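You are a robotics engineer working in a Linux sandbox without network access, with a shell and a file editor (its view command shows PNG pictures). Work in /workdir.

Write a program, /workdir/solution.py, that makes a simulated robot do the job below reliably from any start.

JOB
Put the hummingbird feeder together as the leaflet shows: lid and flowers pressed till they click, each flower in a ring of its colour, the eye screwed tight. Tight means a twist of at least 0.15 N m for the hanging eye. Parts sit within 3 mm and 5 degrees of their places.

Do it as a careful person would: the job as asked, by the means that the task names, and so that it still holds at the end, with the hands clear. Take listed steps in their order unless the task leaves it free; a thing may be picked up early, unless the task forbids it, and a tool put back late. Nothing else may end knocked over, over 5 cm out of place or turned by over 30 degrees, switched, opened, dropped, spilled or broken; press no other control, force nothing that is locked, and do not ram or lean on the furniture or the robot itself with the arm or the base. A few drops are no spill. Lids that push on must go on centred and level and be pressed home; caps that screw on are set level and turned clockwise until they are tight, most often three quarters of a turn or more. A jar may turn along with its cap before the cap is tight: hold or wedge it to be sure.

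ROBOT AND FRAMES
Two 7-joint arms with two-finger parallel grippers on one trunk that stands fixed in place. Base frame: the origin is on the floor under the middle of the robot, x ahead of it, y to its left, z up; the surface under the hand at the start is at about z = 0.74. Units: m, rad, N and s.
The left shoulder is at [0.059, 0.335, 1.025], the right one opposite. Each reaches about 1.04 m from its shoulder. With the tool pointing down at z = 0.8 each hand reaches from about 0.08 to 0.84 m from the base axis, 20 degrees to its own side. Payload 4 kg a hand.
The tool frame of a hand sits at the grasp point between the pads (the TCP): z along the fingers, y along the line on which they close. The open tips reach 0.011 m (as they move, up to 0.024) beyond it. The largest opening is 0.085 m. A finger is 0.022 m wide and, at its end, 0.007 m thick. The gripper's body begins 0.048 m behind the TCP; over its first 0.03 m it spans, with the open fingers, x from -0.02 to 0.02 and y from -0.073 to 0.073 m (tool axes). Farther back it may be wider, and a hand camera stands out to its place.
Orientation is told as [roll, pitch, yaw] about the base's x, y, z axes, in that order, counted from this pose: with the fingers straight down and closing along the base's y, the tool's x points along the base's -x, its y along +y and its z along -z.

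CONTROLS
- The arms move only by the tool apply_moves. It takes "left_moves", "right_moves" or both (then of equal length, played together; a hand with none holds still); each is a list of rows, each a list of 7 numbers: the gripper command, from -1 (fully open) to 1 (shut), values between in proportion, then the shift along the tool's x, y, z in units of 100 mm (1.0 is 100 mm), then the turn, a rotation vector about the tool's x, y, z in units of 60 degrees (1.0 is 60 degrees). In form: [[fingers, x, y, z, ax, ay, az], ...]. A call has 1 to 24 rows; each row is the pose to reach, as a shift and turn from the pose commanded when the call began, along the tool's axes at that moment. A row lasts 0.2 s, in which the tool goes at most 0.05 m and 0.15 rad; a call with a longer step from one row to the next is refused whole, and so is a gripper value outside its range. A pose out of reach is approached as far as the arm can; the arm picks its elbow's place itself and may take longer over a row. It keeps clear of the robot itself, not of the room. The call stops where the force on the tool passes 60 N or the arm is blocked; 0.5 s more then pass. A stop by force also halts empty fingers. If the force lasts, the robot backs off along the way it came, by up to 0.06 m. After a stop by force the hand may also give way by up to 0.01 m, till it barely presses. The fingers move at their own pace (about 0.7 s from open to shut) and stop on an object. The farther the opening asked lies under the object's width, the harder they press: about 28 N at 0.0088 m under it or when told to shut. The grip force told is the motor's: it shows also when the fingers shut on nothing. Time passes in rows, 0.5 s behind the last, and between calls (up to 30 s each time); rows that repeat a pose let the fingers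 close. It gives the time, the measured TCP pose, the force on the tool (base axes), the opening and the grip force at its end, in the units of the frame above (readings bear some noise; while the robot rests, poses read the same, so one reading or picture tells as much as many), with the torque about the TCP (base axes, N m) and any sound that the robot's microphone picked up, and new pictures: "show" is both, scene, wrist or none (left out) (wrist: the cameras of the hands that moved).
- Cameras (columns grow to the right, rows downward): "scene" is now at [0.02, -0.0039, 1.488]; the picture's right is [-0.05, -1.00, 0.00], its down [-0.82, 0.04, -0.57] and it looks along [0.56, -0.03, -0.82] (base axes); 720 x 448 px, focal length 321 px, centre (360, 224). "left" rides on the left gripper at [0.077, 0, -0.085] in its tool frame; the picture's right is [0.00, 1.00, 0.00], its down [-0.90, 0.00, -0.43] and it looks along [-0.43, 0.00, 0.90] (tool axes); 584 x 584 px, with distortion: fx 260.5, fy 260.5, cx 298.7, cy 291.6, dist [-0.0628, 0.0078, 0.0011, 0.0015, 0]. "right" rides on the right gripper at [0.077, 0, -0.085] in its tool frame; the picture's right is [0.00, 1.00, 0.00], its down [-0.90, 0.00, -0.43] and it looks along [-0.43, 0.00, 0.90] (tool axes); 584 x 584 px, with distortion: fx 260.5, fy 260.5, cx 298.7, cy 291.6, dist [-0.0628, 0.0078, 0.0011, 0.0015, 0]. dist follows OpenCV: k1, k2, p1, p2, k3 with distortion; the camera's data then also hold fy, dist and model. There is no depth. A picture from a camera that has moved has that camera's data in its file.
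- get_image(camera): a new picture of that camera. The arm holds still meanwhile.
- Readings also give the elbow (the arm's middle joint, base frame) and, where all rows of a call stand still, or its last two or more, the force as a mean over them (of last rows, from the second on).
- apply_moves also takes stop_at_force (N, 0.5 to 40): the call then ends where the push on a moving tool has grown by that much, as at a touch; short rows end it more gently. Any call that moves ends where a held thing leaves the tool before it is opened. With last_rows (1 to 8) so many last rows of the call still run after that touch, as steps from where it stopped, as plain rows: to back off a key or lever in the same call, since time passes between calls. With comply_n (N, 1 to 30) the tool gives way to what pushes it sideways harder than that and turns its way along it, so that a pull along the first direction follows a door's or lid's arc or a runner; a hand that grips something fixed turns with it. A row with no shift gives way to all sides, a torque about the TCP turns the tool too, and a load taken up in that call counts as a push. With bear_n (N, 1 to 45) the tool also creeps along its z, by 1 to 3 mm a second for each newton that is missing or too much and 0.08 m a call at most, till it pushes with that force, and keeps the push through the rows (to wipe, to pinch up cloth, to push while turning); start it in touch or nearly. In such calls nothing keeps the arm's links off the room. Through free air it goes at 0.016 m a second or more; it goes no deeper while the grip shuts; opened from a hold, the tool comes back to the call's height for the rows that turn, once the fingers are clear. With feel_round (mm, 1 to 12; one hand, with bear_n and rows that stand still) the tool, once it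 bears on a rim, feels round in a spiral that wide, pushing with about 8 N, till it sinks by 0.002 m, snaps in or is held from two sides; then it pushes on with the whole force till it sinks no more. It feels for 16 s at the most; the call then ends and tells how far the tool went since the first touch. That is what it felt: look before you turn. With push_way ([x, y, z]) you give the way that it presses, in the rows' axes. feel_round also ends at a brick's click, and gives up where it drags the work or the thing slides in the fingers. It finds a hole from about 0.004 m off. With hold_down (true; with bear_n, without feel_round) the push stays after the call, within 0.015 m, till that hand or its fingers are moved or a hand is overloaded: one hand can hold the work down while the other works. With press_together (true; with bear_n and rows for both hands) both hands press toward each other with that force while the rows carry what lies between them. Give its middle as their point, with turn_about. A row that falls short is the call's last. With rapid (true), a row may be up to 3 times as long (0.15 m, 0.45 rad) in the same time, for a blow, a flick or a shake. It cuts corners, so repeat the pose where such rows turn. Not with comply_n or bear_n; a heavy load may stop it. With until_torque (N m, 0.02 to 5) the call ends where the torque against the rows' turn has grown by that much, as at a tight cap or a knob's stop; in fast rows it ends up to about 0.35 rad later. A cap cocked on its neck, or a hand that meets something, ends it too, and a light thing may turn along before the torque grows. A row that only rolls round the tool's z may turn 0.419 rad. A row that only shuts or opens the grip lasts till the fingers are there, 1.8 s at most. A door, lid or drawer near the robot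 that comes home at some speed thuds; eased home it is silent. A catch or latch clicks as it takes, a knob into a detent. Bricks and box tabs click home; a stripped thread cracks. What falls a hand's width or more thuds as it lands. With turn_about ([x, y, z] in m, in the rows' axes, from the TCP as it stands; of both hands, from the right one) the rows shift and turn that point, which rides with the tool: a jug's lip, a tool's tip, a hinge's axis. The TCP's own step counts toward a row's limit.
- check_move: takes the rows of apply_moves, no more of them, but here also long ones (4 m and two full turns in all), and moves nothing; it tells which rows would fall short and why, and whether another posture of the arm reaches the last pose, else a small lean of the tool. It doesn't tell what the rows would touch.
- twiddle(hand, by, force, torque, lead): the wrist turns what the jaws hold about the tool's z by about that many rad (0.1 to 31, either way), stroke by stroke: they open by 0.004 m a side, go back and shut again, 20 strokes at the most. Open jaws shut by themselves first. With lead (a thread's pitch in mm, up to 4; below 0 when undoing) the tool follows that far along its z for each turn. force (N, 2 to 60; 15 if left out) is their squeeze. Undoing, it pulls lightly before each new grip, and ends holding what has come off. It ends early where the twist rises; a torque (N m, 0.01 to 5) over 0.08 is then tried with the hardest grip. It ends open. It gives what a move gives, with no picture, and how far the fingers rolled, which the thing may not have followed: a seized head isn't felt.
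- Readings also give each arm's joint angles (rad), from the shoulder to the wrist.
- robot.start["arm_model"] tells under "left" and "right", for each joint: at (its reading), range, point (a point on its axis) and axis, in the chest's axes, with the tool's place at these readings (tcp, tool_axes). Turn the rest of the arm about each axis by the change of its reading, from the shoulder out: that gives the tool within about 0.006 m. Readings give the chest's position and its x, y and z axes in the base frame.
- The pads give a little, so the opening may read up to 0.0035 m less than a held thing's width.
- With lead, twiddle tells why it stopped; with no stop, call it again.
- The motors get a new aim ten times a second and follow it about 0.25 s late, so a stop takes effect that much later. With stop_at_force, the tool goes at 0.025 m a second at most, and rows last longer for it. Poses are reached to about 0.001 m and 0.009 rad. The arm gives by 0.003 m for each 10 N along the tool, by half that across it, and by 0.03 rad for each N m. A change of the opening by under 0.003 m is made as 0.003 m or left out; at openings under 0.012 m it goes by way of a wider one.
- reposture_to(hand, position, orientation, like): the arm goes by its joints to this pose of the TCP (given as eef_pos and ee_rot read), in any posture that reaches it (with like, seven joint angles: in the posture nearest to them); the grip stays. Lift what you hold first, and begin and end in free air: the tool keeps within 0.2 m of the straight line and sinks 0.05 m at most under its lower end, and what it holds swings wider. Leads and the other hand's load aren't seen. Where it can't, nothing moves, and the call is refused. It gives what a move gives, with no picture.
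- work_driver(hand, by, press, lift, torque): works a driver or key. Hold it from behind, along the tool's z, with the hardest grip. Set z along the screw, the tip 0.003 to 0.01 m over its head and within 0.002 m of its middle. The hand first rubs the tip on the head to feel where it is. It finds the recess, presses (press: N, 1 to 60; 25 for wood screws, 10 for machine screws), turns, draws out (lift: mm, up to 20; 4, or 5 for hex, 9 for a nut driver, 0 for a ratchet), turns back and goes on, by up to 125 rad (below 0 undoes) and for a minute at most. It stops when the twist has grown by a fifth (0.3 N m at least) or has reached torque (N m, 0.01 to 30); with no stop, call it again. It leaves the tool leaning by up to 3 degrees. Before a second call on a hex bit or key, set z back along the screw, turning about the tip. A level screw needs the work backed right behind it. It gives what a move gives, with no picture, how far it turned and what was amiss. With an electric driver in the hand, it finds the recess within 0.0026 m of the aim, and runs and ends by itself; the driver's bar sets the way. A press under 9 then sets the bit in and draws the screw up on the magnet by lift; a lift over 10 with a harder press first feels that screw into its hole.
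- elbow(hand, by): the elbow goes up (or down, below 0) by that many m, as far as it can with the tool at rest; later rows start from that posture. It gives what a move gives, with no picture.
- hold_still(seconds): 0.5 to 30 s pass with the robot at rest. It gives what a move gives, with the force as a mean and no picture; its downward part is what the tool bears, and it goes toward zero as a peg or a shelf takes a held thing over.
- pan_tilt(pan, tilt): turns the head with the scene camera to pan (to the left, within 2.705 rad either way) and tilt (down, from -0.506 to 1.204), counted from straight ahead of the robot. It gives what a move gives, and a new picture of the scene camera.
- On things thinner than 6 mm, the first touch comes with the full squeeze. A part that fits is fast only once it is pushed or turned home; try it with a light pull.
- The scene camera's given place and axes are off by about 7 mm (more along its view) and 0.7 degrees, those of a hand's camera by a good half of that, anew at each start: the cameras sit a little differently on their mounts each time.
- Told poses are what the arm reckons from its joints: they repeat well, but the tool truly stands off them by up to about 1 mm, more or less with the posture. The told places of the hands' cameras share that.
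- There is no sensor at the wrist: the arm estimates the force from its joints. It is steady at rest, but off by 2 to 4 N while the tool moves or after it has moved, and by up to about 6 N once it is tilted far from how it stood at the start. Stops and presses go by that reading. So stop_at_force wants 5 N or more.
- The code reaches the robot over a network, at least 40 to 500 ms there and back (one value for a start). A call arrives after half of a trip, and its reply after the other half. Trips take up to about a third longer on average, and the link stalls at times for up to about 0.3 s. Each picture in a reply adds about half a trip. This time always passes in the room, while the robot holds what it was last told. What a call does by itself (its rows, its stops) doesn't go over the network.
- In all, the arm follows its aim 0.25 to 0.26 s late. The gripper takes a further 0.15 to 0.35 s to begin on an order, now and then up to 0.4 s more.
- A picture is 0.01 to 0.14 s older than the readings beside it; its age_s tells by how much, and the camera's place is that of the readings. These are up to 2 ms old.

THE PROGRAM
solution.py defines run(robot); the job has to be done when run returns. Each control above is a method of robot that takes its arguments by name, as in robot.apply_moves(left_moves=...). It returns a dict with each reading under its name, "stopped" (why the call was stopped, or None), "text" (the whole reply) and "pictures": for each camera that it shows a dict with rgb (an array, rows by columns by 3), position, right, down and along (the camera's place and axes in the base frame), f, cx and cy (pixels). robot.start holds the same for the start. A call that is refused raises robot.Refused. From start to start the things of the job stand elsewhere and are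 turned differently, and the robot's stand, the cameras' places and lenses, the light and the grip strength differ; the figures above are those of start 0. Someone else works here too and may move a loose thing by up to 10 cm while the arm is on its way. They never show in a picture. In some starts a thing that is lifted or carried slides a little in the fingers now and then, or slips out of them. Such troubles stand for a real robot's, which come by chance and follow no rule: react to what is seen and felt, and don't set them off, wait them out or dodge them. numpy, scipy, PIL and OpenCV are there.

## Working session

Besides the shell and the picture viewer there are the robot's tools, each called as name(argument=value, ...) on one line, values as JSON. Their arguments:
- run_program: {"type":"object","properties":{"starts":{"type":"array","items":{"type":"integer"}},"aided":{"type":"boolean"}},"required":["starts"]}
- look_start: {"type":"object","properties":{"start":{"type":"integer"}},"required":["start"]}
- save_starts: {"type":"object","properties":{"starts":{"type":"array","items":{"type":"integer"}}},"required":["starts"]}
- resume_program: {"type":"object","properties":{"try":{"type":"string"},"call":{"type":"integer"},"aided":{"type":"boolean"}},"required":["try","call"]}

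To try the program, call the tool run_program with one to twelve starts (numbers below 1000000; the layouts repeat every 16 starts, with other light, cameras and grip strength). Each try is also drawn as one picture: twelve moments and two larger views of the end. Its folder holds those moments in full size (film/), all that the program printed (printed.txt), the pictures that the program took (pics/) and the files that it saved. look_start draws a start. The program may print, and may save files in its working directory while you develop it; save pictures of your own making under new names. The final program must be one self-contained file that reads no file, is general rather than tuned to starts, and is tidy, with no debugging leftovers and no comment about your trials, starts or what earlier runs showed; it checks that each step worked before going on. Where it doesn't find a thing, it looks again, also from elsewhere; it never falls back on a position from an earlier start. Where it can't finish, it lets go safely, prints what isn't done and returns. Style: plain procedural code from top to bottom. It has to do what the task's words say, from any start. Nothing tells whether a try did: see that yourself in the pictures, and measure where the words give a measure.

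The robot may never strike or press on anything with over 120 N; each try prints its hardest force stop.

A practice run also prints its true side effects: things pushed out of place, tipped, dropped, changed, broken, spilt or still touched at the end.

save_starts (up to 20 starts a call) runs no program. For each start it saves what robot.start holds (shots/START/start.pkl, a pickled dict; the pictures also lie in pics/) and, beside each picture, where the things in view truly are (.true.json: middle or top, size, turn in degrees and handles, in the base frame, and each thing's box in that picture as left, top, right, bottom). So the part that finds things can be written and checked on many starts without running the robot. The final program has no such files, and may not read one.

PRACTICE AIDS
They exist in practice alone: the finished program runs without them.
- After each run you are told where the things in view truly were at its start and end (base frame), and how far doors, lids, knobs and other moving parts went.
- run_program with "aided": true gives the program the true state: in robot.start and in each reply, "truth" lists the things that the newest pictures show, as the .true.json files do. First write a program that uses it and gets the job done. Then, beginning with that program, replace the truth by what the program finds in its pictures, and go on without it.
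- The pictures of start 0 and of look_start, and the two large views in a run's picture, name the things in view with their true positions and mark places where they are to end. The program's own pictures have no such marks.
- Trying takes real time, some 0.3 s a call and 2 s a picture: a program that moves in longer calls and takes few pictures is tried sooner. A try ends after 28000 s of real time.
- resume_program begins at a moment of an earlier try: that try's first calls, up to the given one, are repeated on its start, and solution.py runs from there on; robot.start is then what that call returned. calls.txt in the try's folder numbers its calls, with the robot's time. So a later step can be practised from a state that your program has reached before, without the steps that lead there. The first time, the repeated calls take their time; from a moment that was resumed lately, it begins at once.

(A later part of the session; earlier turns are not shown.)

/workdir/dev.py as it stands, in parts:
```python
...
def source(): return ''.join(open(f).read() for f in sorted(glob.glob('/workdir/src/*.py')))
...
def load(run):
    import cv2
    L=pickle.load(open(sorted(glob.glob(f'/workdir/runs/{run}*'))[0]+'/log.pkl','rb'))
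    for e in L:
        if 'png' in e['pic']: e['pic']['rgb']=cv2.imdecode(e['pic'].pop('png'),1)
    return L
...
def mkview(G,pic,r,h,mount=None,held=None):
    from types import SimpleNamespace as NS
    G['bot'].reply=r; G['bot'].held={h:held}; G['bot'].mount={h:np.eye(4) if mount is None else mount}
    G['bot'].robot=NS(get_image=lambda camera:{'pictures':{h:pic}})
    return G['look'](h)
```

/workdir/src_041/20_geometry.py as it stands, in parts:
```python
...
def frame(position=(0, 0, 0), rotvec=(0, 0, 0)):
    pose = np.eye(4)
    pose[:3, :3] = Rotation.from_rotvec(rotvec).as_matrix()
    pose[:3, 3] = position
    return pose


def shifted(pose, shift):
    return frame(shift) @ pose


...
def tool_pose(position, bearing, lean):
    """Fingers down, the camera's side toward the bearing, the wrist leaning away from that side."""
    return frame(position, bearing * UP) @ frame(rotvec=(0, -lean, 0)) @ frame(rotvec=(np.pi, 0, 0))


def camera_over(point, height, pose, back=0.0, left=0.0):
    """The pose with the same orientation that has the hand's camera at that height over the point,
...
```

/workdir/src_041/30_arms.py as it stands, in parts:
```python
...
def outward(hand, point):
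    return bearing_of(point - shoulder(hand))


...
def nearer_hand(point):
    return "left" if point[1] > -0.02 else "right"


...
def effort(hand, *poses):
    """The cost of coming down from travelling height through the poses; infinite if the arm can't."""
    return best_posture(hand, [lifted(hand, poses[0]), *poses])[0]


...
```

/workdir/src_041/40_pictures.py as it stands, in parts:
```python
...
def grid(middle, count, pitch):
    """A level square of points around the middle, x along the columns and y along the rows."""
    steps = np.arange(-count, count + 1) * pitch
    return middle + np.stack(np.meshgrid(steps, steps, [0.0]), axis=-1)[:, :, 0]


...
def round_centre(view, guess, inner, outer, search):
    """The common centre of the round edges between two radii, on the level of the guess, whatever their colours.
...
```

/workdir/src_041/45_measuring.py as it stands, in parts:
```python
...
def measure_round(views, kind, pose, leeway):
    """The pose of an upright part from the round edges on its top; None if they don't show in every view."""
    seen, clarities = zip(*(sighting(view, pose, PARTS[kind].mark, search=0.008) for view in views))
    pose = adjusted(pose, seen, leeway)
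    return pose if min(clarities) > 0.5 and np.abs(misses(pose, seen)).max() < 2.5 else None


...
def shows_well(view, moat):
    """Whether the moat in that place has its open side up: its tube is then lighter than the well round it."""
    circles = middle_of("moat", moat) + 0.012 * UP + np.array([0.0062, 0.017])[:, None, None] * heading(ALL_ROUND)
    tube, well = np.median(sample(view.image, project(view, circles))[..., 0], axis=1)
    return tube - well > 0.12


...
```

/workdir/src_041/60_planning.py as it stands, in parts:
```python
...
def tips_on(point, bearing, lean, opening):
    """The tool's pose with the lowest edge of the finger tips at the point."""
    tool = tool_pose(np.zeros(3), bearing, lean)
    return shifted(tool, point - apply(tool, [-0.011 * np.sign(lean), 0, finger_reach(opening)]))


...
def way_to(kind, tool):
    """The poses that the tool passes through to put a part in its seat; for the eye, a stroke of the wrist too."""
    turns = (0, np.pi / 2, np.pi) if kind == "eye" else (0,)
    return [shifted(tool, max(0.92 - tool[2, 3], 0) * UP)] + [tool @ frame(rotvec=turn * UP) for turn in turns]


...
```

```bash
cd /workdir && for s in 4 6 9; do echo "=== $s"; grep -v "match " runs/041_start$s/log.txt | cut -c1-200 | tail -42; done
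```

```text
=== 4
== #589 t=1322 moat
  examine True moat at [ 0.763 -0.17   0.752] tilt 0 turn 0
  pick right b0 l20
  again moat at [ 0.762 -0.169  0.752] tilt 0 turn 0
  width 0.0544
  held moat at [ 0.388 -0.045  0.902] tilt 0 turn -47 moved [0.1 1.8 0. ]
  aim right b-46 l20 lid at [ 0.434 -0.094  0.778] tilt 0 turn 13
  DROP ('moat', 'aim') [ 0.3854 -0.0443  0.9197]
    #613 1368.3 apply r p [0.3855, -0.0439, 0.9195] F [-1.0, 1.7, 0.8] w 0.0619 0.0   {'heard': 'thud'}
Trouble: the moat slipped out of the right hand.
== #615 t=1372 moat
  survey  [('eye', 0.68, -0.1)]
  askew -0.8
  on feeder False 111111
  survey {'wide': False} [('eye', 0.68, -0.1)]
  survey {'wide': True} [('eye', 0.68, -0.1)]
  SHIFT -47
  askew -0.7
  PINCH [ 0.434  -0.0946  0.852 ] 0.007
Trouble: no moat is to be seen.
== #721 t=1639 moat
  survey  [('eye', 0.68, -0.1)]
  askew -0.7
  on feeder False 111111
  survey {'wide': False} [('eye', 0.68, -0.1)]
  survey {'wide': True} [('eye', 0.68, -0.1)]
  SHIFT 137
  askew -0.8
  PINCH [ 0.4653 -0.1271  0.852 ] 0.007
Trouble: no moat is to be seen.
== #833 t=1924 moat
  survey  [('eye', 0.68, -0.1)]
  askew -0.8
  on feeder False 111111
  survey {'wide': False} [('eye', 0.68, -0.1)]
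  survey {'wide': True} [('eye', 0.68, -0.1)]
  SHIFT 42
  askew -0.8
  PINCH [ 0.4323 -0.0966  0.852 ] 0.007
Trouble: no moat is to be seen.
Not done: moat, eye.
cpu 71.951844605 clock 2209.4 calls 942
=== 6
  again spacer at [0.733 0.066 0.758] tilt 0 turn 0
  width 0.0176
  held spacer at [0.396 0.07  0.895] tilt 0 turn 31 moved [0.7 0.2 0. ]
  aim left b45 l38 lid at [0.469 0.145 0.778] tilt 0 turn 1
    #616 1285.4 apply l p [0.4604, 0.1371, 0.8326] F [0.1, 0.3, 0.3] w 0.0176 23.0 {'stop_at_force': 7} stopped in row 18 (left hand): FORCE 
  lower above 0.3
  askew -0.3
  on feeder spacer at [0.469 0.145 0.808] tilt 0 turn 0 111111
The spacer is in place.
== #625 t=1307 moat
  examine True moat at [ 0.751 -0.203  0.752] tilt 0 turn 0
  pick right b-15 l38
  again moat at [ 0.751 -0.203  0.752] tilt 0 turn 0
  width 0.0552
  held moat at [0.362 0.168 0.901] tilt 0 turn 31 moved [-0.3 -0.7  0. ]
  aim right b15 l38 lid at [0.468 0.145 0.778] tilt 0 turn 1
  DROP ('moat', 'aim') [0.3546 0.1669 0.919 ]
    #651 1355.2 apply r p [0.3547, 0.1674, 0.9193] F [0.4, -0.2, 2.3] w 0.0625 0.1   {'heard': 'thud'}
Trouble: the moat slipped out of the right hand.
== #653 t=1358 moat
  survey  [('eye', 0.63, 0.13)]
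  askew -0.3
  on feeder False 111111
  survey {'wide': False} [('eye', 0.63, 0.13)]
  survey {'wide': True} [('eye', 0.63, 0.13), ('moat', 0.26, 0.24)]
Trouble: the left arm finds no way there.
== #745 t=1572 moat
  survey  [('eye', 0.63, 0.13)]
  askew -0.3
  on feeder False 111111
  survey {'wide': False} [('eye', 0.63, 0.13)]
  survey {'wide': True} [('eye', 0.63, 0.13), ('moat', 0.26, 0.24)]
Trouble: the left arm finds no way there.
== #837 t=1793 moat
  survey  [('eye', 0.63, 0.13)]
  askew -0.3
  on feeder False 111111
  survey {'wide': False} [('eye', 0.63, 0.13)]
  survey {'wide': True} [('eye', 0.63, 0.13), ('moat', 0.26, 0.24)]
Trouble: the left arm finds no way there.
Not done: moat, eye.
cpu 73.378080473 clock 2021.5 calls 931
=== 9
The perch is in place.
== #606 t=1285 spacer
  examine True spacer at [ 0.671 -0.202  0.758] tilt 0 turn 0
  pick right b-45 l38
  again spacer at [ 0.672 -0.201  0.758] tilt 0 turn 0
  width 0.0168
  held spacer at [ 0.501 -0.035  0.895] tilt 0 turn 29 moved [ 1.4  0.8 -0. ]
  aim right b-16 l38 lid at [ 0.601 -0.065  0.778] tilt 0 turn -46
  DROP ('spacer', 'aim') [ 0.4888 -0.0328  0.9202]
Trouble: the spacer slipped out of the right hand.
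== #630 t=1322 spacer
  survey  [('eye', 0.76, -0.32), ('moat', 0.76, -0.0)]
  askew 0.2
  on feeder False 111111
  survey {'wide': False} [('eye', 0.76, -0.32), ('moat', 0.77, -0.0)]
  survey {'wide': True} [('spacer', 0.47, -0.06), ('eye', 0.76, -0.33), ('moat', 0.77, -0.0)]
  examine True spacer at [ 0.479 -0.055  0.749] tilt 90 turn -41
  SHIFT -1
  askew 0.2
  PINCH [ 0.6009 -0.0647  0.852 ] 0.007
Trouble: the spacer lay too near the feeder.
== #740 t=1576 spacer
  survey  [('spacer', 0.49, -0.44), ('eye', 0.76, -0.32), ('moat', 0.76, -0.0)]
  askew 0.4
  on feeder False 111111
  examine False spacer at [ 0.493 -0.438  0.758] tilt 0 turn 0
  survey {'wide': False} [('eye', 0.76, -0.32), ('moat', 0.76, -0.0), ('spacer', 0.47, -0.05)]
  examine True spacer at [ 0.478 -0.055  0.749] tilt 90 turn 146
  pick left b-123 l0
  again spacer at [ 0.475 -0.055  0.749] tilt 90 turn 146
  width 0.0172
    #832 1798.5 apply l p [0.445, 0.0047, 1.0207] F [1.2, 0.2, -1.0] w 0.0 26.1  stopped in row 4 (left hand): the held thing left the tool {'heard': 'thud'}
Trouble: the spacer slipped out of the left hand.
== #832 t=1798 spacer
      REFUSED reposture_to it found no way there; nothing moved {'position': [0.4, -0.16, 1.0], 'like': [0.16, 0.31, -0.76, 1.79, 0.57, 1.3, -2.12]} [-0.588, 0.794, -0.583, 1.798, -0.915, 1.302, -2.16
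  survey  [('eye', 0.76, -0.32), ('moat', 0.77, -0.0)]
  askew 0.2
  on feeder False 111111
  survey {'wide': False} [('spacer', 0.24, -0.46), ('eye', 0.76, -0.32), ('moat', 0.76, -0.0)]
Trouble: the right arm finds no way there.
Not done: spacer, moat, eye.
cpu 72.668872679 clock 1953.7 calls 896
```

```bash
cd /workdir && cat t_list.py sheet.py pic.py crop.py; python3 t_list.py 041_start4 | tail -50 | head -30; python3 - <<'E'
import pickle,numpy as np
np.set_printoptions(precision=3,suppress=True,linewidth=170)
T=pickle.load(open('runs/041_start9/trace.pkl','rb'))
for n,name,tag,r in T:
    if 820<=n<=833: print(n,name,tag,r['left_eef_pos'],r['left_ee_rot'],r['left_elbow'])
E
```

```text
import sys
from dev import load
L=load(sys.argv[1])
print([(i,e['n'],e['h'][0],e['tag'][:16]) for i,e in enumerate(L) if len(sys.argv)<3 or sys.argv[2] in e['tag']])
import sys,cv2,numpy as np
from dev import load
L=load(sys.argv[1])
idx=eval(sys.argv[2]) if len(sys.argv)>2 else range(len(L))
ims=[]
for i in idx:
    e=L[i]; im=e['pic']['rgb'][...,::-1]
    if e['h']=='scene': im=cv2.resize(im[40:332,214:506],(584,584),interpolation=cv2.INTER_CUBIC)
    else: im=im[::-1,::-1].copy()
    cv2.putText(im,f"{i} #{e['n']} {e['h'][0]} {e['tag']}",(5,575),0,0.7,(255,255,0),2); ims.append(im)
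n=4 if len(ims)>9 else 3 if len(ims)>4 else 2
while len(ims)%n: ims.append(ims[0]*0)
o=np.vstack([np.hstack(ims[i:i+n]) for i in range(0,len(ims),n)])
if n>=3: o=cv2.resize(o,None,fx=2.4/n,fy=2.4/n,interpolation=cv2.INTER_AREA)
cv2.imwrite('pics/a.png',o)
import sys,cv2,numpy as np,glob
ims=[]
for a in sys.argv[1:]:
    r,ns=a.split(':')
    for n in ns.split(','):
        f=glob.glob(f'/workdir/runs/{r}/pics/{int(n):03d}_*.png')[0]
        im=cv2.imread(f)[::-1,::-1].copy(); cv2.putText(im,f"{r} {f.split('/')[-1]}",(5,575),0,0.7,(255,255,0),2); ims.append(im)
n=4 if len(ims)>9 else 3 if len(ims)>4 else 2
while len(ims)%n: ims.append(ims[0]*0)
o=np.vstack([np.hstack(ims[i:i+n]) for i in range(0,len(ims),n)])
if n>=3: o=cv2.resize(o,None,fx=2.7/n,fy=2.7/n,interpolation=cv2.INTER_AREA)
cv2.imwrite('/workdir/pics/a.png',o)
# crop.py RUN:idx:kind ... -> enlarged crops round the true place of that kind
import sys,cv2,numpy as np
from dev import *
exec(source())
ims=[];cache={}
for a in sys.argv[1:]:
    run_,idx,kind=a.split(':'); L=cache.setdefault(run_,load(run_))
    for i in idx.split(','):
        e=L[int(i)]; v=mkview(globals(),e['pic'],e['r'],e['h'],e.get('mount'))
        T=[t for t in e['truth'] if NAMES.get(t['name'])==kind.replace('_',' ')]
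        c=np.array(min(T,key=lambda t:norm(np.array(t['centre'][:2])-v.pose[:2,3]))['centre']) if T else np.append(v.pose[:2,3],.75)
        u=project(v,c); R=int(os.environ.get('R',60))
        im=cv2.getRectSubPix(e['pic']['rgb'],(2*R,2*R),tuple(map(float,u)))[::-1,::-1,::-1]
        im=cv2.resize(im,(330,330),interpolation=cv2.INTER_CUBIC); cv2.putText(im,f"{run_[4:]} {i} {e['tag']}",(3,322),0,0.5,(255,255,0),1); ims.append(im)
n=4
while len(ims)%n: ims.append(ims[0]*0)
cv2.imwrite('pics/a.png',np.vstack([np.hstack(ims[i:i+n]) for i in range(0,len(ims),n)]))
[(0, 5, 'r', 'survey'), (1, 8, 'r', 'survey'), (2, 13, 'l', 'survey'), (3, 16, 'l', 'survey'), (4, 19, 'l', 'survey'), (5, 22, 'l', 'survey'), (6, 25, 'l', 'calibrate'), (7, 29, 'l', 'calibrate'), (8, 33, 'l', 'calibrate'), (9, 36, 'l', 'calibrate'), (10, 40, 'l', 'calibrate'), (11, 44, 'l', 'calibrate'), (12, 47, 'l', 'calibrate'), (13, 51, 'l', 'calibrate'), (14, 55, 'l', 'examine dish'), (15, 57, 'l', 'examine dish'), (16, 61, 'l', 'examine dish'), (17, 63, 'l', 'examine dish'), (18, 67, 'l', 'examine lid'), (19, 69, 'l', 'examine lid'), (20, 75, 'l', 'again lid'), (21, 81, 'l', 'aim lid'), (22, 84, 'l', 'aim lid'), (23, 100, 'l', 'confirm lid'), (24, 102, 'l', 'confirm lid'), (25, 108, 'r', 'calibrate'), (26, 112, 'r', 'calibrate'), (27, 116, 'r', 'calibrate'), (28, 119, 'r', 'calibrate'), (29, 123, 'r', 'calibrate'), (30, 127, 'r', 'calibrate'), (31, 130, 'r', 'calibrate'), (32, 134, 'r', 'calibrate'), (33, 138, 'r', 'examine yellow f'), (34, 140, 'r', 'examine yellow f'), (35, 146, 'r', 'again yellow flo'), (36, 161, 'r', 'survey'), (37, 164, 'r', 'survey'), (38, 169, 'l', 'survey'), (39, 172, 'l', 'survey'), (40, 175, 'l', 'survey'), (41, 178, 'l', 'survey'), (42, 183, 'r', 'confirm yellow f'), (43, 185, 'r',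 'confirm yellow f'), (44, 189, 'r', 'examine yellow f'), (45, 191, 'r', 'examine yellow f'), (46, 197, 'r', 'again yellow flo'), (47, 205, 'r', 'aim yellow flowe'), (48, 214, 'r', 'aim yellow flowe'), (49, 230, 'r', 'confirm yellow f'), (50, 232, 'r', 'confirm yellow f'), (51, 238, 'l', 'examine yellow f'), (52, 240, 'l', 'examine yellow f'), (53, 246, 'l', 'again yellow flo'), (54, 254, 'l', 'aim yellow flowe'), (55, 257, 'l', 'aim yellow flowe'), (56, 273, 'r', 'confirm yellow f'), (57, 275, 'r', 'confirm yellow f'), (58, 282, 'l', 'examine yellow f'), (59, 284, 'l', 'examine yellow f'), (60, 290, 'l', 'again yellow flo'), (61, 298, 'l', 'aim yellow flowe'), (62, 304, 'l', 'aim yellow flowe'), (63, 320, 'r', 'confirm yellow f'), (64, 322, 'r', 'confirm yellow f'), (65, 329, 'l', 'examine white fl'), (66, 331, 'l', 'examine white fl'), (67, 337, 'l', 'again white flow'), (68, 343, 'l', 'aim white flower'), (69, 349, 'l', 'aim white flower'), (70, 365, 'r', 'confirm white fl'), (71, 367, 'r', 'confirm white fl'), (72, 371, 'r', 'examine white fl'), (73, 373, 'r', 'examine white fl'), (74, 379, 'r', 'again white flow'), (75, 387, 'r', 'aim white flower'), (76, 393, 'r', 'aim white flower'), (77, 408, 'r', 'confirm white fl'), (78, 410, 'r', 'confirm white fl'), (79, 417, 'l', 'examine white fl'), (80, 419, 'l', 'examine white fl'), (81, 425, 'l', 'again white flow'), (82, 431, 'l', 'aim white flower'), (83, 434, 'l', 'aim white flower'), (84, 450, 'r', 'confirm white fl'), (85, 452, 'r', 'confirm white fl'), (86, 456, 'r', 'examine perch'), (87, 458, 'r', 'examine perch'), (88, 464, 'r', 'again perch'), (89, 470, 'r', 'aim perch'), (90, 481, 'r', 'survey'), (91, 484, 'r', 'survey'), (92, 490, 'l', 'survey'), (93, 493, 'l', 'survey'), (94, 496, 'l', 'survey'), (95, 499, 'l',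 'survey'), (96, 504, 'r', 'confirm perch'), (97, 506, 'r', 'confirm perch'), (98, 510, 'r', 'examine perch'), (99, 512, 'r', 'examine perch'), (100, 518, 'r', 'again perch'), (101, 524, 'r', 'aim perch'), (102, 529, 'r', 'aim perch'), (103, 542, 'r', 'confirm perch'), (104, 544, 'r', 'confirm perch'), (105, 548, 'r', 'examine spacer'), (106, 550, 'r', 'examine spacer'), (107, 554, 'r', 'examine spacer'), (108, 556, 'r', 'examine spacer'), (109, 562, 'r', 'again spacer'), (110, 568, 'r', 'aim spacer'), (111, 574, 'r', 'aim spacer'), (112, 587, 'r', 'confirm spacer'), (113, 589, 'r', 'confirm spacer'), (114, 593, 'r', 'examine moat'), (115, 595, 'r', 'examine moat'), (116, 601, 'r', 'again moat'), (117, 609, 'r', 'aim moat'), (118, 612, 'r', 'aim moat'), (119, 620, 'r', 'survey'), (120, 623, 'r', 'survey'), (121, 628, 'l', 'survey'), (122, 631, 'l', 'survey'), (123, 634, 'l', 'survey'), (124, 637, 'l', 'survey'), (125, 642, 'r', 'confirm moat'), (126, 644, 'r', 'confirm moat'), (127, 648, 'r', 'survey'), (128, 651, 'r', 'survey'), (129, 656, 'l', 'survey'), (130, 659, 'l', 'survey'), (131, 662, 'l', 'survey'), (132, 665, 'l', 'survey'), (133, 670, 'r', 'survey'), (134, 673, 'r', 'survey'), (135, 676, 'r', 'survey'), (136, 679, 'r', 'survey'), (137, 682, 'r', 'survey'), (138, 687, 'l', 'survey'), (139, 690, 'l', 'survey'), (140, 693, 'l', 'survey'), (141, 696, 'l', 'survey'), (142, 699, 'l', 'survey'), (143, 704, 'r', 'shift'), (144, 706, 'r', 'shift'), (145, 726, 'r', 'survey'), (146, 729, 'r', 'survey'), (147, 734, 'l', 'survey'), (148, 737, 'l', 'survey'), (149, 740, 'l', 'survey'), (150, 743, 'l', 'survey'), (151, 748, 'r', 'confirm moat'), (152, 750, 'r', 'confirm moat'), (153, 754, 'r', 'survey'), (154, 757, 'r', 'survey'), (155, 762, 'l', 'survey'), (156, 765, 'l',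 'survey'), (157, 768, 'l', 'survey'), (158, 771, 'l', 'survey'), (159, 776, 'r', 'survey'), (160, 779, 'r', 'survey'), (161, 782, 'r', 'survey'), (162, 785, 'r', 'survey'), (163, 788, 'r', 'survey'), (164, 793, 'l', 'survey'), (165, 796, 'l', 'survey'), (166, 799, 'l', 'survey'), (167, 802, 'l', 'survey'), (168, 805, 'l', 'survey'), (169, 810, 'r', 'shift'), (170, 812, 'r', 'shift'), (171, 816, 'r', 'shift'), (172, 818, 'r', 'shift'), (173, 838, 'r', 'survey'), (174, 841, 'r', 'survey'), (175, 846, 'l', 'survey'), (176, 849, 'l', 'survey'), (177, 852, 'l', 'survey'), (178, 855, 'l', 'survey'), (179, 860, 'r', 'confirm moat'), (180, 862, 'r', 'confirm moat'), (181, 866, 'r', 'survey'), (182, 869, 'r', 'survey'), (183, 874, 'l', 'survey'), (184, 877, 'l', 'survey'), (185, 880, 'l', 'survey'), (186, 883, 'l', 'survey'), (187, 888, 'r', 'survey'), (188, 891, 'r', 'survey'), (189, 894, 'r', 'survey'), (190, 897, 'r', 'survey'), (191, 900, 'r', 'survey'), (192, 905, 'l', 'survey'), (193, 908, 'l', 'survey'), (194, 911, 'l', 'survey'), (195, 914, 'l', 'survey'), (196, 917, 'l', 'survey'), (197, 922, 'r', 'shift'), (198, 924, 'r', 'shift')]
820 apply_moves  [0.4623, -0.0665, 0.8114] [-0.252, -0.002, 0.986] [0.326, 0.197, 1.323]
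821 apply_moves  [0.461, -0.0669, 0.771] [-0.252, -0.002, 0.986] [0.335, 0.177, 1.3041]
822 apply_moves  [0.4611, -0.0669, 0.7713] [-0.252, -0.002, 0.986] [0.3339, 0.1772, 1.305]
823 apply_moves  [0.4611, -0.0665, 0.801] [-0.252, -0.002, 0.986] [0.327, 0.1911, 1.319]
824 apply_moves  [0.4609, -0.0668, 0.9209] [-0.253, -0.002, 0.986] [0.2921, 0.2359, 1.3628]
825 apply_moves pass [0.4494, -0.0376, 0.983] [-0.075, -0.026, 2.061] [0.2681, 0.2009, 1.367]
826 apply_moves pass [0.4379, -0.0078, 1.0457] [0.094, -0.054, -3.14] [0.2309, 0.237, 1.3979]
827 apply_moves pass [0.4273, 0.0224, 1.1073] [0.272, -0.075, -2.073] [0.1279, 0.2851, 1.438]
828 apply_moves pass [0.4258, 0.0211, 1.1082] [0.27, -0.073, -2.075] [0.127, 0.285, 1.438]
829 reposture_to pass [0.4258, 0.0213, 1.1081] [0.27, -0.073, -2.075] [0.127, 0.285, 1.438]
830 apply_moves pass [0.4259, 0.0212, 1.1081] [0.27, -0.073, -2.075] [0.127, 0.285, 1.438]
831 apply_moves pass [0.4259, 0.0212, 1.1081] [0.27, -0.073, -2.075] [0.127, 0.285, 1.438]
832 apply_moves pass [0.445, 0.0047, 1.0207] [0.271, -0.07, -2.068] [0.1608, 0.258, 1.4272]
833 reposture_to survey [0.2697, 0.48, 1.0795] [0.002, 0.003, -2.794] [-0.0359, 0.411, 1.427]
```

```bash
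cd /workdir && python3 pic.py 041_start4:631,642,644,704 && python3 - <<'E'
from dev import *
L=load('041_start4')
for t in L[126]['truth']:
    if t['name'] in('ant moat','red feeder lid'): print(t)
E
```

```text
Traceback (most recent call last):
  File "/workdir/pic.py", line 6, in <module>
    f=glob.glob(f'/workdir/runs/{r}/pics/{int(n):03d}_*.png')[0]
      ~~~~~~~~~~~~~~~~~~~~~~~~~~~~~~~~~~~~~~~~~~~~~~~~~~~~~~~^^^
IndexError: list index out of range
```

View /workdir/pics/a.png

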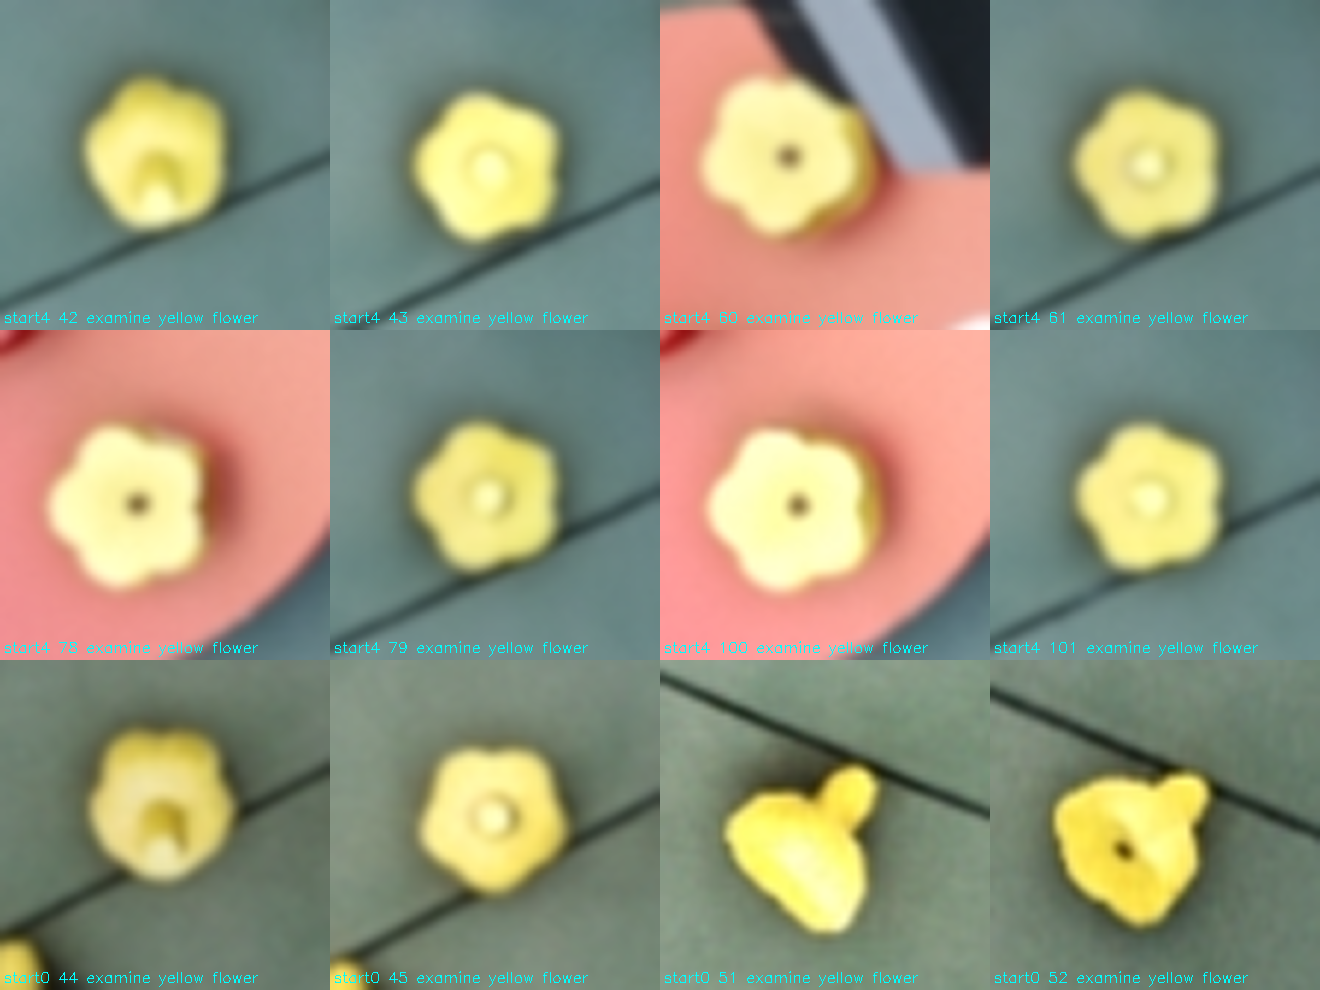

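```bash
cd /workdir && python3 sheet.py 041_start4 "[123,124,125,126]" && python3 - <<'E'
from dev import *
L=load('041_start4')
for t in L[126]['truth'] or []:
    if t['name'] in('ant moat','red feeder lid'): print(t)
E
```

```text
(no output)
```

View /workdir/pics/a.png

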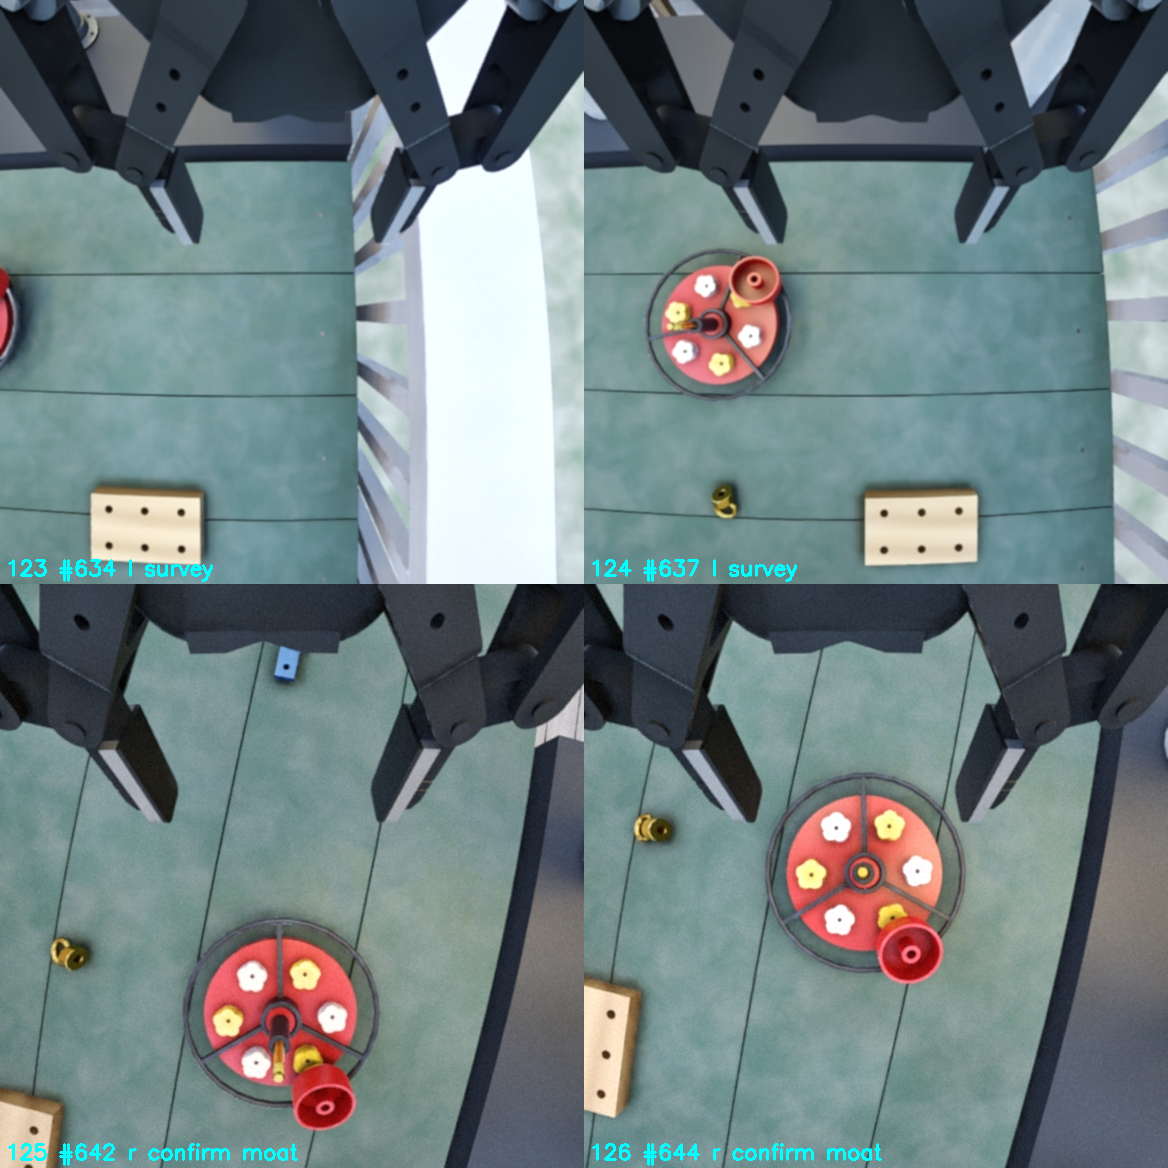

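```bash
cd /workdir && for r in runs/03[0-9]_* runs/04*; do f=$r/log.txt; [ -f $f ] || f=$r/printed.txt; awk -v r=$(basename $r) '/DROP/{d=NR} /slipped/{ if(!d||NR-d>2) print r, prev2, "|", $0; } {prev2=substr($0,1,130)}' $f; done | cut -c1-230; grep -c . /dev/null; ls runs | grep -c "03[0-9]_\|04"
```

```text
031_start2     #275 572.1 apply l p [0.6639, 0.0541, 1.0003] F [-2.2, 0.2, -0.7] w 0.0 32.3  stopped in row 4 (left hand): the held thing lef | While fitting the white flower: the white flower slipped out of the left hand.
032_start2     #199 425.8 apply l p [0.7215, 0.0605, 0.9172] F [-1.8, -0.2, 2.3] w 0.0 32.0  stopped in row 4 (left hand): the held thing lef | Trouble: the yellow flower slipped out of the left hand.
033_start12     #74 175.6 apply l p [0.5335, 0.2752, 0.9203] F [2.1, 0.9, 0.8] w 0.0 26.3  stopped in row 4 (left hand): the held thing left t | Trouble: the lid slipped out of the left hand.
033_start14     #189 414.4 apply l p [0.5228, 0.1206, 0.9197] F [-0.2, 0.0, -0.1] w 0.0 20.5  stopped in row 6 (left hand): the held thing lef | Trouble: the yellow flower slipped out of the left hand.
033_start9     #75 185.8 apply l p [0.3924, -0.1915, 0.9194] F [0.4, 1.2, 0.6] w 0.0 25.7  stopped in row 12 (left hand): the held thing left | Trouble: the lid slipped out of the left hand.
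034_start201 The white flower is in place. | Trouble: the white flower slipped out of the left hand.
037_start212     #408 783.8 apply l p [0.4943, 0.0781, 0.9205] F [2.8, -0.4, 0.9] w 0.0 29.2  stopped in row 6 (left hand): the held thing left | Trouble: the white flower slipped out of the left hand.
038_start1     #73 157.9 apply l p [0.4699, 0.2408, 0.8092] F [2.8, 1.2, -2.5] w 0.0 23.0  stopped in row 5 (left hand): the held thing left  | Trouble: the lid slipped out of the left hand.
038_start10     #75 178.5 apply l p [0.4941, 0.264, 0.8096] F [-0.4, 0.5, 0.4] w 0.0 24.0  stopped in row 5 (left hand): the held thing left t | Trouble: the lid slipped out of the left hand.
038_start11     #646 1353.5 apply r p [0.4696, -0.1372, 0.9196] F [0.3, 0.1, -1.8] w 0.0 33.9   {'hardest press of base, trunk or arm so far': | Trouble: the spacer slipped out of the right hand.
038_start11     #759 1577.3 apply r p [0.7394, -0.0418, 0.92] F [1.8, -0.7, -3.3] w 0.0 33.8   {'hardest press of base, trunk or arm so far':  | Trouble: the moat slipped out of the right hand.
038_start2     #657 1387.8 apply r p [0.377, 0.0127, 0.9198] F [0.7, 1.2, -1.0] w 0.0 31.8   {'hardest press of base, trunk or arm so far': ' | Trouble: the spacer slipped out of the right hand.
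038_start2     #838 1785.6 apply r p [0.3761, 0.0114, 0.9193] F [0.6, 0.6, 0.8] w 0.0 32.1   {'hardest press of base, trunk or arm so far': ' | Trouble: the moat slipped out of the right hand.
038_start3     #391 817.5 apply r p [0.4987, 0.0612, 0.8843] F [-0.5, 1.6, -2.3] w 0.0 20.4 {'stop_at_force': 7} stopped in row 8 (right hand | Trouble: the white flower slipped out of the right hand.
038_start3     #653 1301.8 apply r p [0.4676, 0.0207, 0.9192] F [-0.7, 1.8, -0.4] w 0.0 20.0  stopped in row 9 (right hand): the held thing l | Trouble: the moat slipped out of the right hand.
038_start6 Trouble: the right hand was stopped: stopped in row 4 (right hand): the held thing left the tool; the commanded pose is now the me | Trouble: the moat slipped out of the right hand.
040_start1     #724 1404.5 apply l p [0.6485, 0.0613, 0.8037] F [2.3, 2.4, 1.0] w 0.0 20.7  stopped in row 5 (left hand): the held thing left | Trouble: the eye slipped out of the left hand.
041_start1     #675 1271.8 apply r p [0.5714, -0.1583, 0.9192] F [1.5, -2.0, -1.2] w 0.0053 1.4  stopped in row 4 (right hand): the held thin | Trouble: the moat slipped out of the right hand.
041_start2     #544 1130.0 apply l p [0.3941, -0.1437, 0.9194] F [-1.9, 0.4, 1.9] w 0.0024 1.9  stopped in row 4 (left hand): the held thing  | Trouble: the perch slipped out of the left hand.
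041_start6     #308 671.9 apply l p [0.748, 0.0065, 0.811] F [-1.3, -2.7, 0.1] w 0.0 15.2  stopped in row 5 (left hand): the held thing left  | Trouble: the yellow flower slipped out of the left hand.
041_start9     #477 1016.1 apply l p [0.5636, 0.3021, 0.9207] F [-0.5, -0.5, -1.2] w 0.0 25.2  stopped in row 3 (left hand): the held thing l | Trouble: the white flower slipped out of the left hand.
041_start9     #832 1798.5 apply l p [0.445, 0.0047, 1.0207] F [1.2, 0.2, -1.0] w 0.0 26.1  stopped in row 4 (left hand): the held thing left | Trouble: the spacer slipped out of the left hand.
0
78
```

```bash
cd /workdir && cat > t_reach.py <<'E'
from dev import *
exec(source())
def cv(point,turns,slants,leans=(0.45,FULL_LEAN),hands=None):
    best=np.inf
    for hand in hands or [nearer_hand(point)]:
      for turn,lean,slant in product(turns,leans,slants):
        pose=tool_pose(point,outward(hand,point)+turn,lean)
        best=min(best,effort(hand,camera_over(point,LOOKING_Z,pose,*slant),camera_over(point,LOOKING_Z,pose)))
    return best
def pick(point):
    return min(effort(h,*way_to(None,tips_on(point,b,l,0.03))) for h in HANDS for b in ALL_ROUND[::2] for l in (0,0.3,-0.3))
ys=np.arange(0.66,-0.61,-0.09)
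for name,f in (('now',lambda p:cv(p,np.arange(-1.2,1.3,0.4),((0.14,0),(0.06,0.13),(0.06,-0.13)))),
   ('wide',lambda p:cv(p,np.arange(-2.4,2.5,0.4),((0.14,0),(0.06,0.13),(0.06,-0.13),(-0.12,0)),(0,0.45,FULL_LEAN))),('pick',pick)):
    print(name,ys.round(2))
    for x in (0.21,0.25,0.3,0.35,0.4,0.8,0.85,0.9):
        print(x,' '.join('%5.1f'%f(np.array([x,y,0.75])) for y in ys))
E
python3 t_reach.py
```

```text
now [ 0.66  0.57  0.48  0.39  0.3   0.21  0.12  0.03 -0.06 -0.15 -0.24 -0.33 -0.42 -0.51 -0.6 ]
0.21   0.4   0.7   inf   inf   inf   inf   0.8   0.5   0.6   1.0   inf   inf   inf   1.1   0.6
0.25   0.4   0.6   1.0   inf   inf   1.1   0.7   0.4   0.5   0.8   inf   inf   inf   0.8   0.5
0.3   0.3   0.5   0.7   0.9   0.9   0.8   0.6   0.3   0.4   0.6   0.8   1.0   0.9   0.6   0.4
0.35   0.1   0.4   0.6   0.6   0.6   0.6   0.4   0.2   0.3   0.5   0.6   0.7   0.6   0.5   0.3
0.4   0.1   0.2   0.4   0.5   0.5   0.4   0.3   0.1   0.1   0.3   0.5   0.5   0.5   0.4   0.1
0.8   0.1   0.0   0.0   0.0   0.0   0.0   0.0   0.0   0.0   0.0   0.0   0.0   0.0   0.0   0.0
0.85   0.1   0.1   0.1   0.0   0.0   0.0   0.1   0.1   0.1   0.1   0.0   0.0   0.0   0.1   0.1
0.9   0.5   0.2   0.1   0.1   0.1   0.1   0.2   0.4   0.3   0.2   0.1   0.1   0.1   0.2   0.3
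wide [ 0.66  0.57  0.48  0.39  0.3   0.21  0.12  0.03 -0.06 -0.15 -0.24 -0.33 -0.42 -0.51 -0.6 ]
0.21   0.1   0.3   0.6   0.7   0.7   0.6   0.4   0.1   0.2   0.5   0.6   0.8   0.7   0.5   0.2
0.25   0.1   0.2   0.5   0.6   0.6   0.5   0.3   0.1   0.1   0.4   0.6   0.6   0.6   0.4   0.2
0.3   0.0   0.1   0.3   0.4   0.4   0.3   0.2   0.1   0.1   0.2   0.4   0.5   0.4   0.2   0.1
0.35   0.0   0.1   0.2   0.2   0.2   0.2   0.1   0.0   0.0   0.1   0.2   0.3   0.2   0.1   0.0
0.4   0.0   0.0   0.1   0.1   0.1   0.1   0.0   0.0   0.0   0.0   0.1   0.1   0.1   0.1   0.0
0.8   0.1   0.0   0.0   0.0   0.0   0.0   0.0   0.0   0.0   0.0   0.0   0.0   0.0   0.0   0.0
0.85   0.1   0.1   0.1   0.0   0.0   0.0   0.1   0.1   0.1   0.1   0.0   0.0   0.0   0.1   0.1
0.9   0.5   0.2   0.1   0.1   0.1   0.1   0.2   0.4   0.3   0.2   0.1   0.1   0.1   0.2   0.3
pick [ 0.66  0.57  0.48  0.39  0.3   0.21  0.12  0.03 -0.06 -0.15 -0.24 -0.33 -0.42 -0.51 -0.6 ]
0.21   0.3   0.9   1.7   3.9   2.0   0.6   0.2   0.2   0.1   0.2   1.0   2.6   5.0   1.3   0.7
0.25   0.3   0.7   1.2   3.6   1.8   0.5   0.1   0.1   0.2   0.1   0.9   2.4   1.7   1.0   0.5
0.3   0.2   0.5   0.9   1.2   1.2   0.3   0.1   0.1   0.1   0.1   0.7   1.2   1.1   0.7   0.3
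0.35   0.1   0.3   0.5   0.7   0.8   0.2   0.1   0.1   0.1   0.1   0.7   0.8   0.7   0.4   0.2
0.4   0.1   0.2   0.3   0.4   0.4   0.2   0.1   0.1   0.1   0.1   0.3   0.4   0.4   0.2   0.1
0.8   inf   inf   0.4   0.3   0.3   0.4   0.6   inf   inf   0.5   0.3   0.3   0.3   0.5   inf
0.85   inf   inf   inf   inf   inf   inf   inf   inf   inf   inf   inf   inf   inf   inf   inf
0.9   inf   inf   inf   inf   inf   inf   inf   inf   inf   inf   inf   inf   inf   inf   inf
```

```bash
cd /workdir && cat > t_moat.py <<'E'
from dev import *
import sys
exec(source())
for run_ in sys.argv[1:]:
    L=load(run_)
    idx=[i for i,e in enumerate(L) if e['tag'] in('confirm moat','confirm spacer')]
    for i in idx[1::2]:
        views=[mkview(globals(),e['pic'],e['r'],e['h'],e.get('mount')) for e in (L[i],L[i-1])]
        f=L[i]['feeder']; f=shifted(f,(views[0].pose-f)[:3,3]*[1,1,0]); t0=time.time()
        res=sorted([round_centre(views[0],p,0.025,0.0295,0.015) for p in grid(np.append(f[:2,3],0.81),3,0.03).reshape(-1,3)],key=lambda r:-r[1])
        c,cl=res[0]
        p=measure_round(views,'moat',frame(c-0.024*UP),ANY_SHIFT)
        print(run_,i,L[i]['tag'],(c-f[:3,3]).round(3),round(cl,2),round(res[1][1],2),None if p is None else p[:3,3], round(time.time()-t0,2), p is not None and shows_well(views[0],p))
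E
python3 t_moat.py 041_start4 041_start6 041_start0 041_start2
```

```text
041_start4 113 confirm spacer [0.002 0.039 0.044] 0.36 0.34 None 1.47 False
041_start4 126 confirm moat [-0.048  0.059  0.044] 0.63 0.6 [ 0.3809 -0.0334  0.7792] 1.45 True
041_start4 152 confirm moat [-0.046  0.058  0.044] 0.63 0.63 [ 0.4129 -0.0665  0.7812] 1.46 True
041_start4 180 confirm moat [-0.049  0.058  0.044] 0.61 0.5 [ 0.3786 -0.0352  0.779 ] 1.43 True
041_start6 125 confirm spacer [0.004 0.045 0.044] 0.37 0.37 None 1.37 False
041_start6 138 confirm moat [-0.019  0.052  0.044] 0.36 0.35 None 1.4 False
041_start6 140 confirm moat [0.003 0.045 0.044] 0.37 0.37 None 1.46 False
041_start6 164 confirm moat [ 0.008 -0.016  0.044] 0.4 0.4 None 1.4 False
041_start6 166 confirm moat [0.003 0.046 0.044] 0.36 0.36 None 1.46 False
041_start6 190 confirm moat [ 0.007 -0.015  0.044] 0.38 0.38 None 1.47 False
041_start6 192 confirm moat [0.004 0.047 0.044] 0.37 0.36 None 1.45 False
041_start0 103 confirm spacer [ 0.036 -0.025  0.044] 0.39 0.37 None 1.36 False
041_start0 110 confirm spacer [ 0.036 -0.026  0.044] 0.4 0.37 None 1.33 False
041_start0 123 confirm moat [ 0.035 -0.025  0.044] 0.41 0.39 None 1.29 False
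041_start0 130 confirm moat [0.005 0.001 0.044] 0.79 0.39 None 1.35 False
041_start2 130 confirm spacer [0.025 0.031 0.044] 0.38 0.36 None 1.43 False
041_start2 157 confirm spacer [0.016 0.039 0.044] 0.38 0.38 None 1.31 False
041_start2 170 confirm moat [0.028 0.011 0.044] 0.36 0.35 None 1.31 False
041_start2 172 confirm moat [0.016 0.039 0.044] 0.38 0.35 None 1.27 False
041_start2 179 confirm moat [-0.001 -0.002  0.044] 0.68 0.37 None 1.36 False
```

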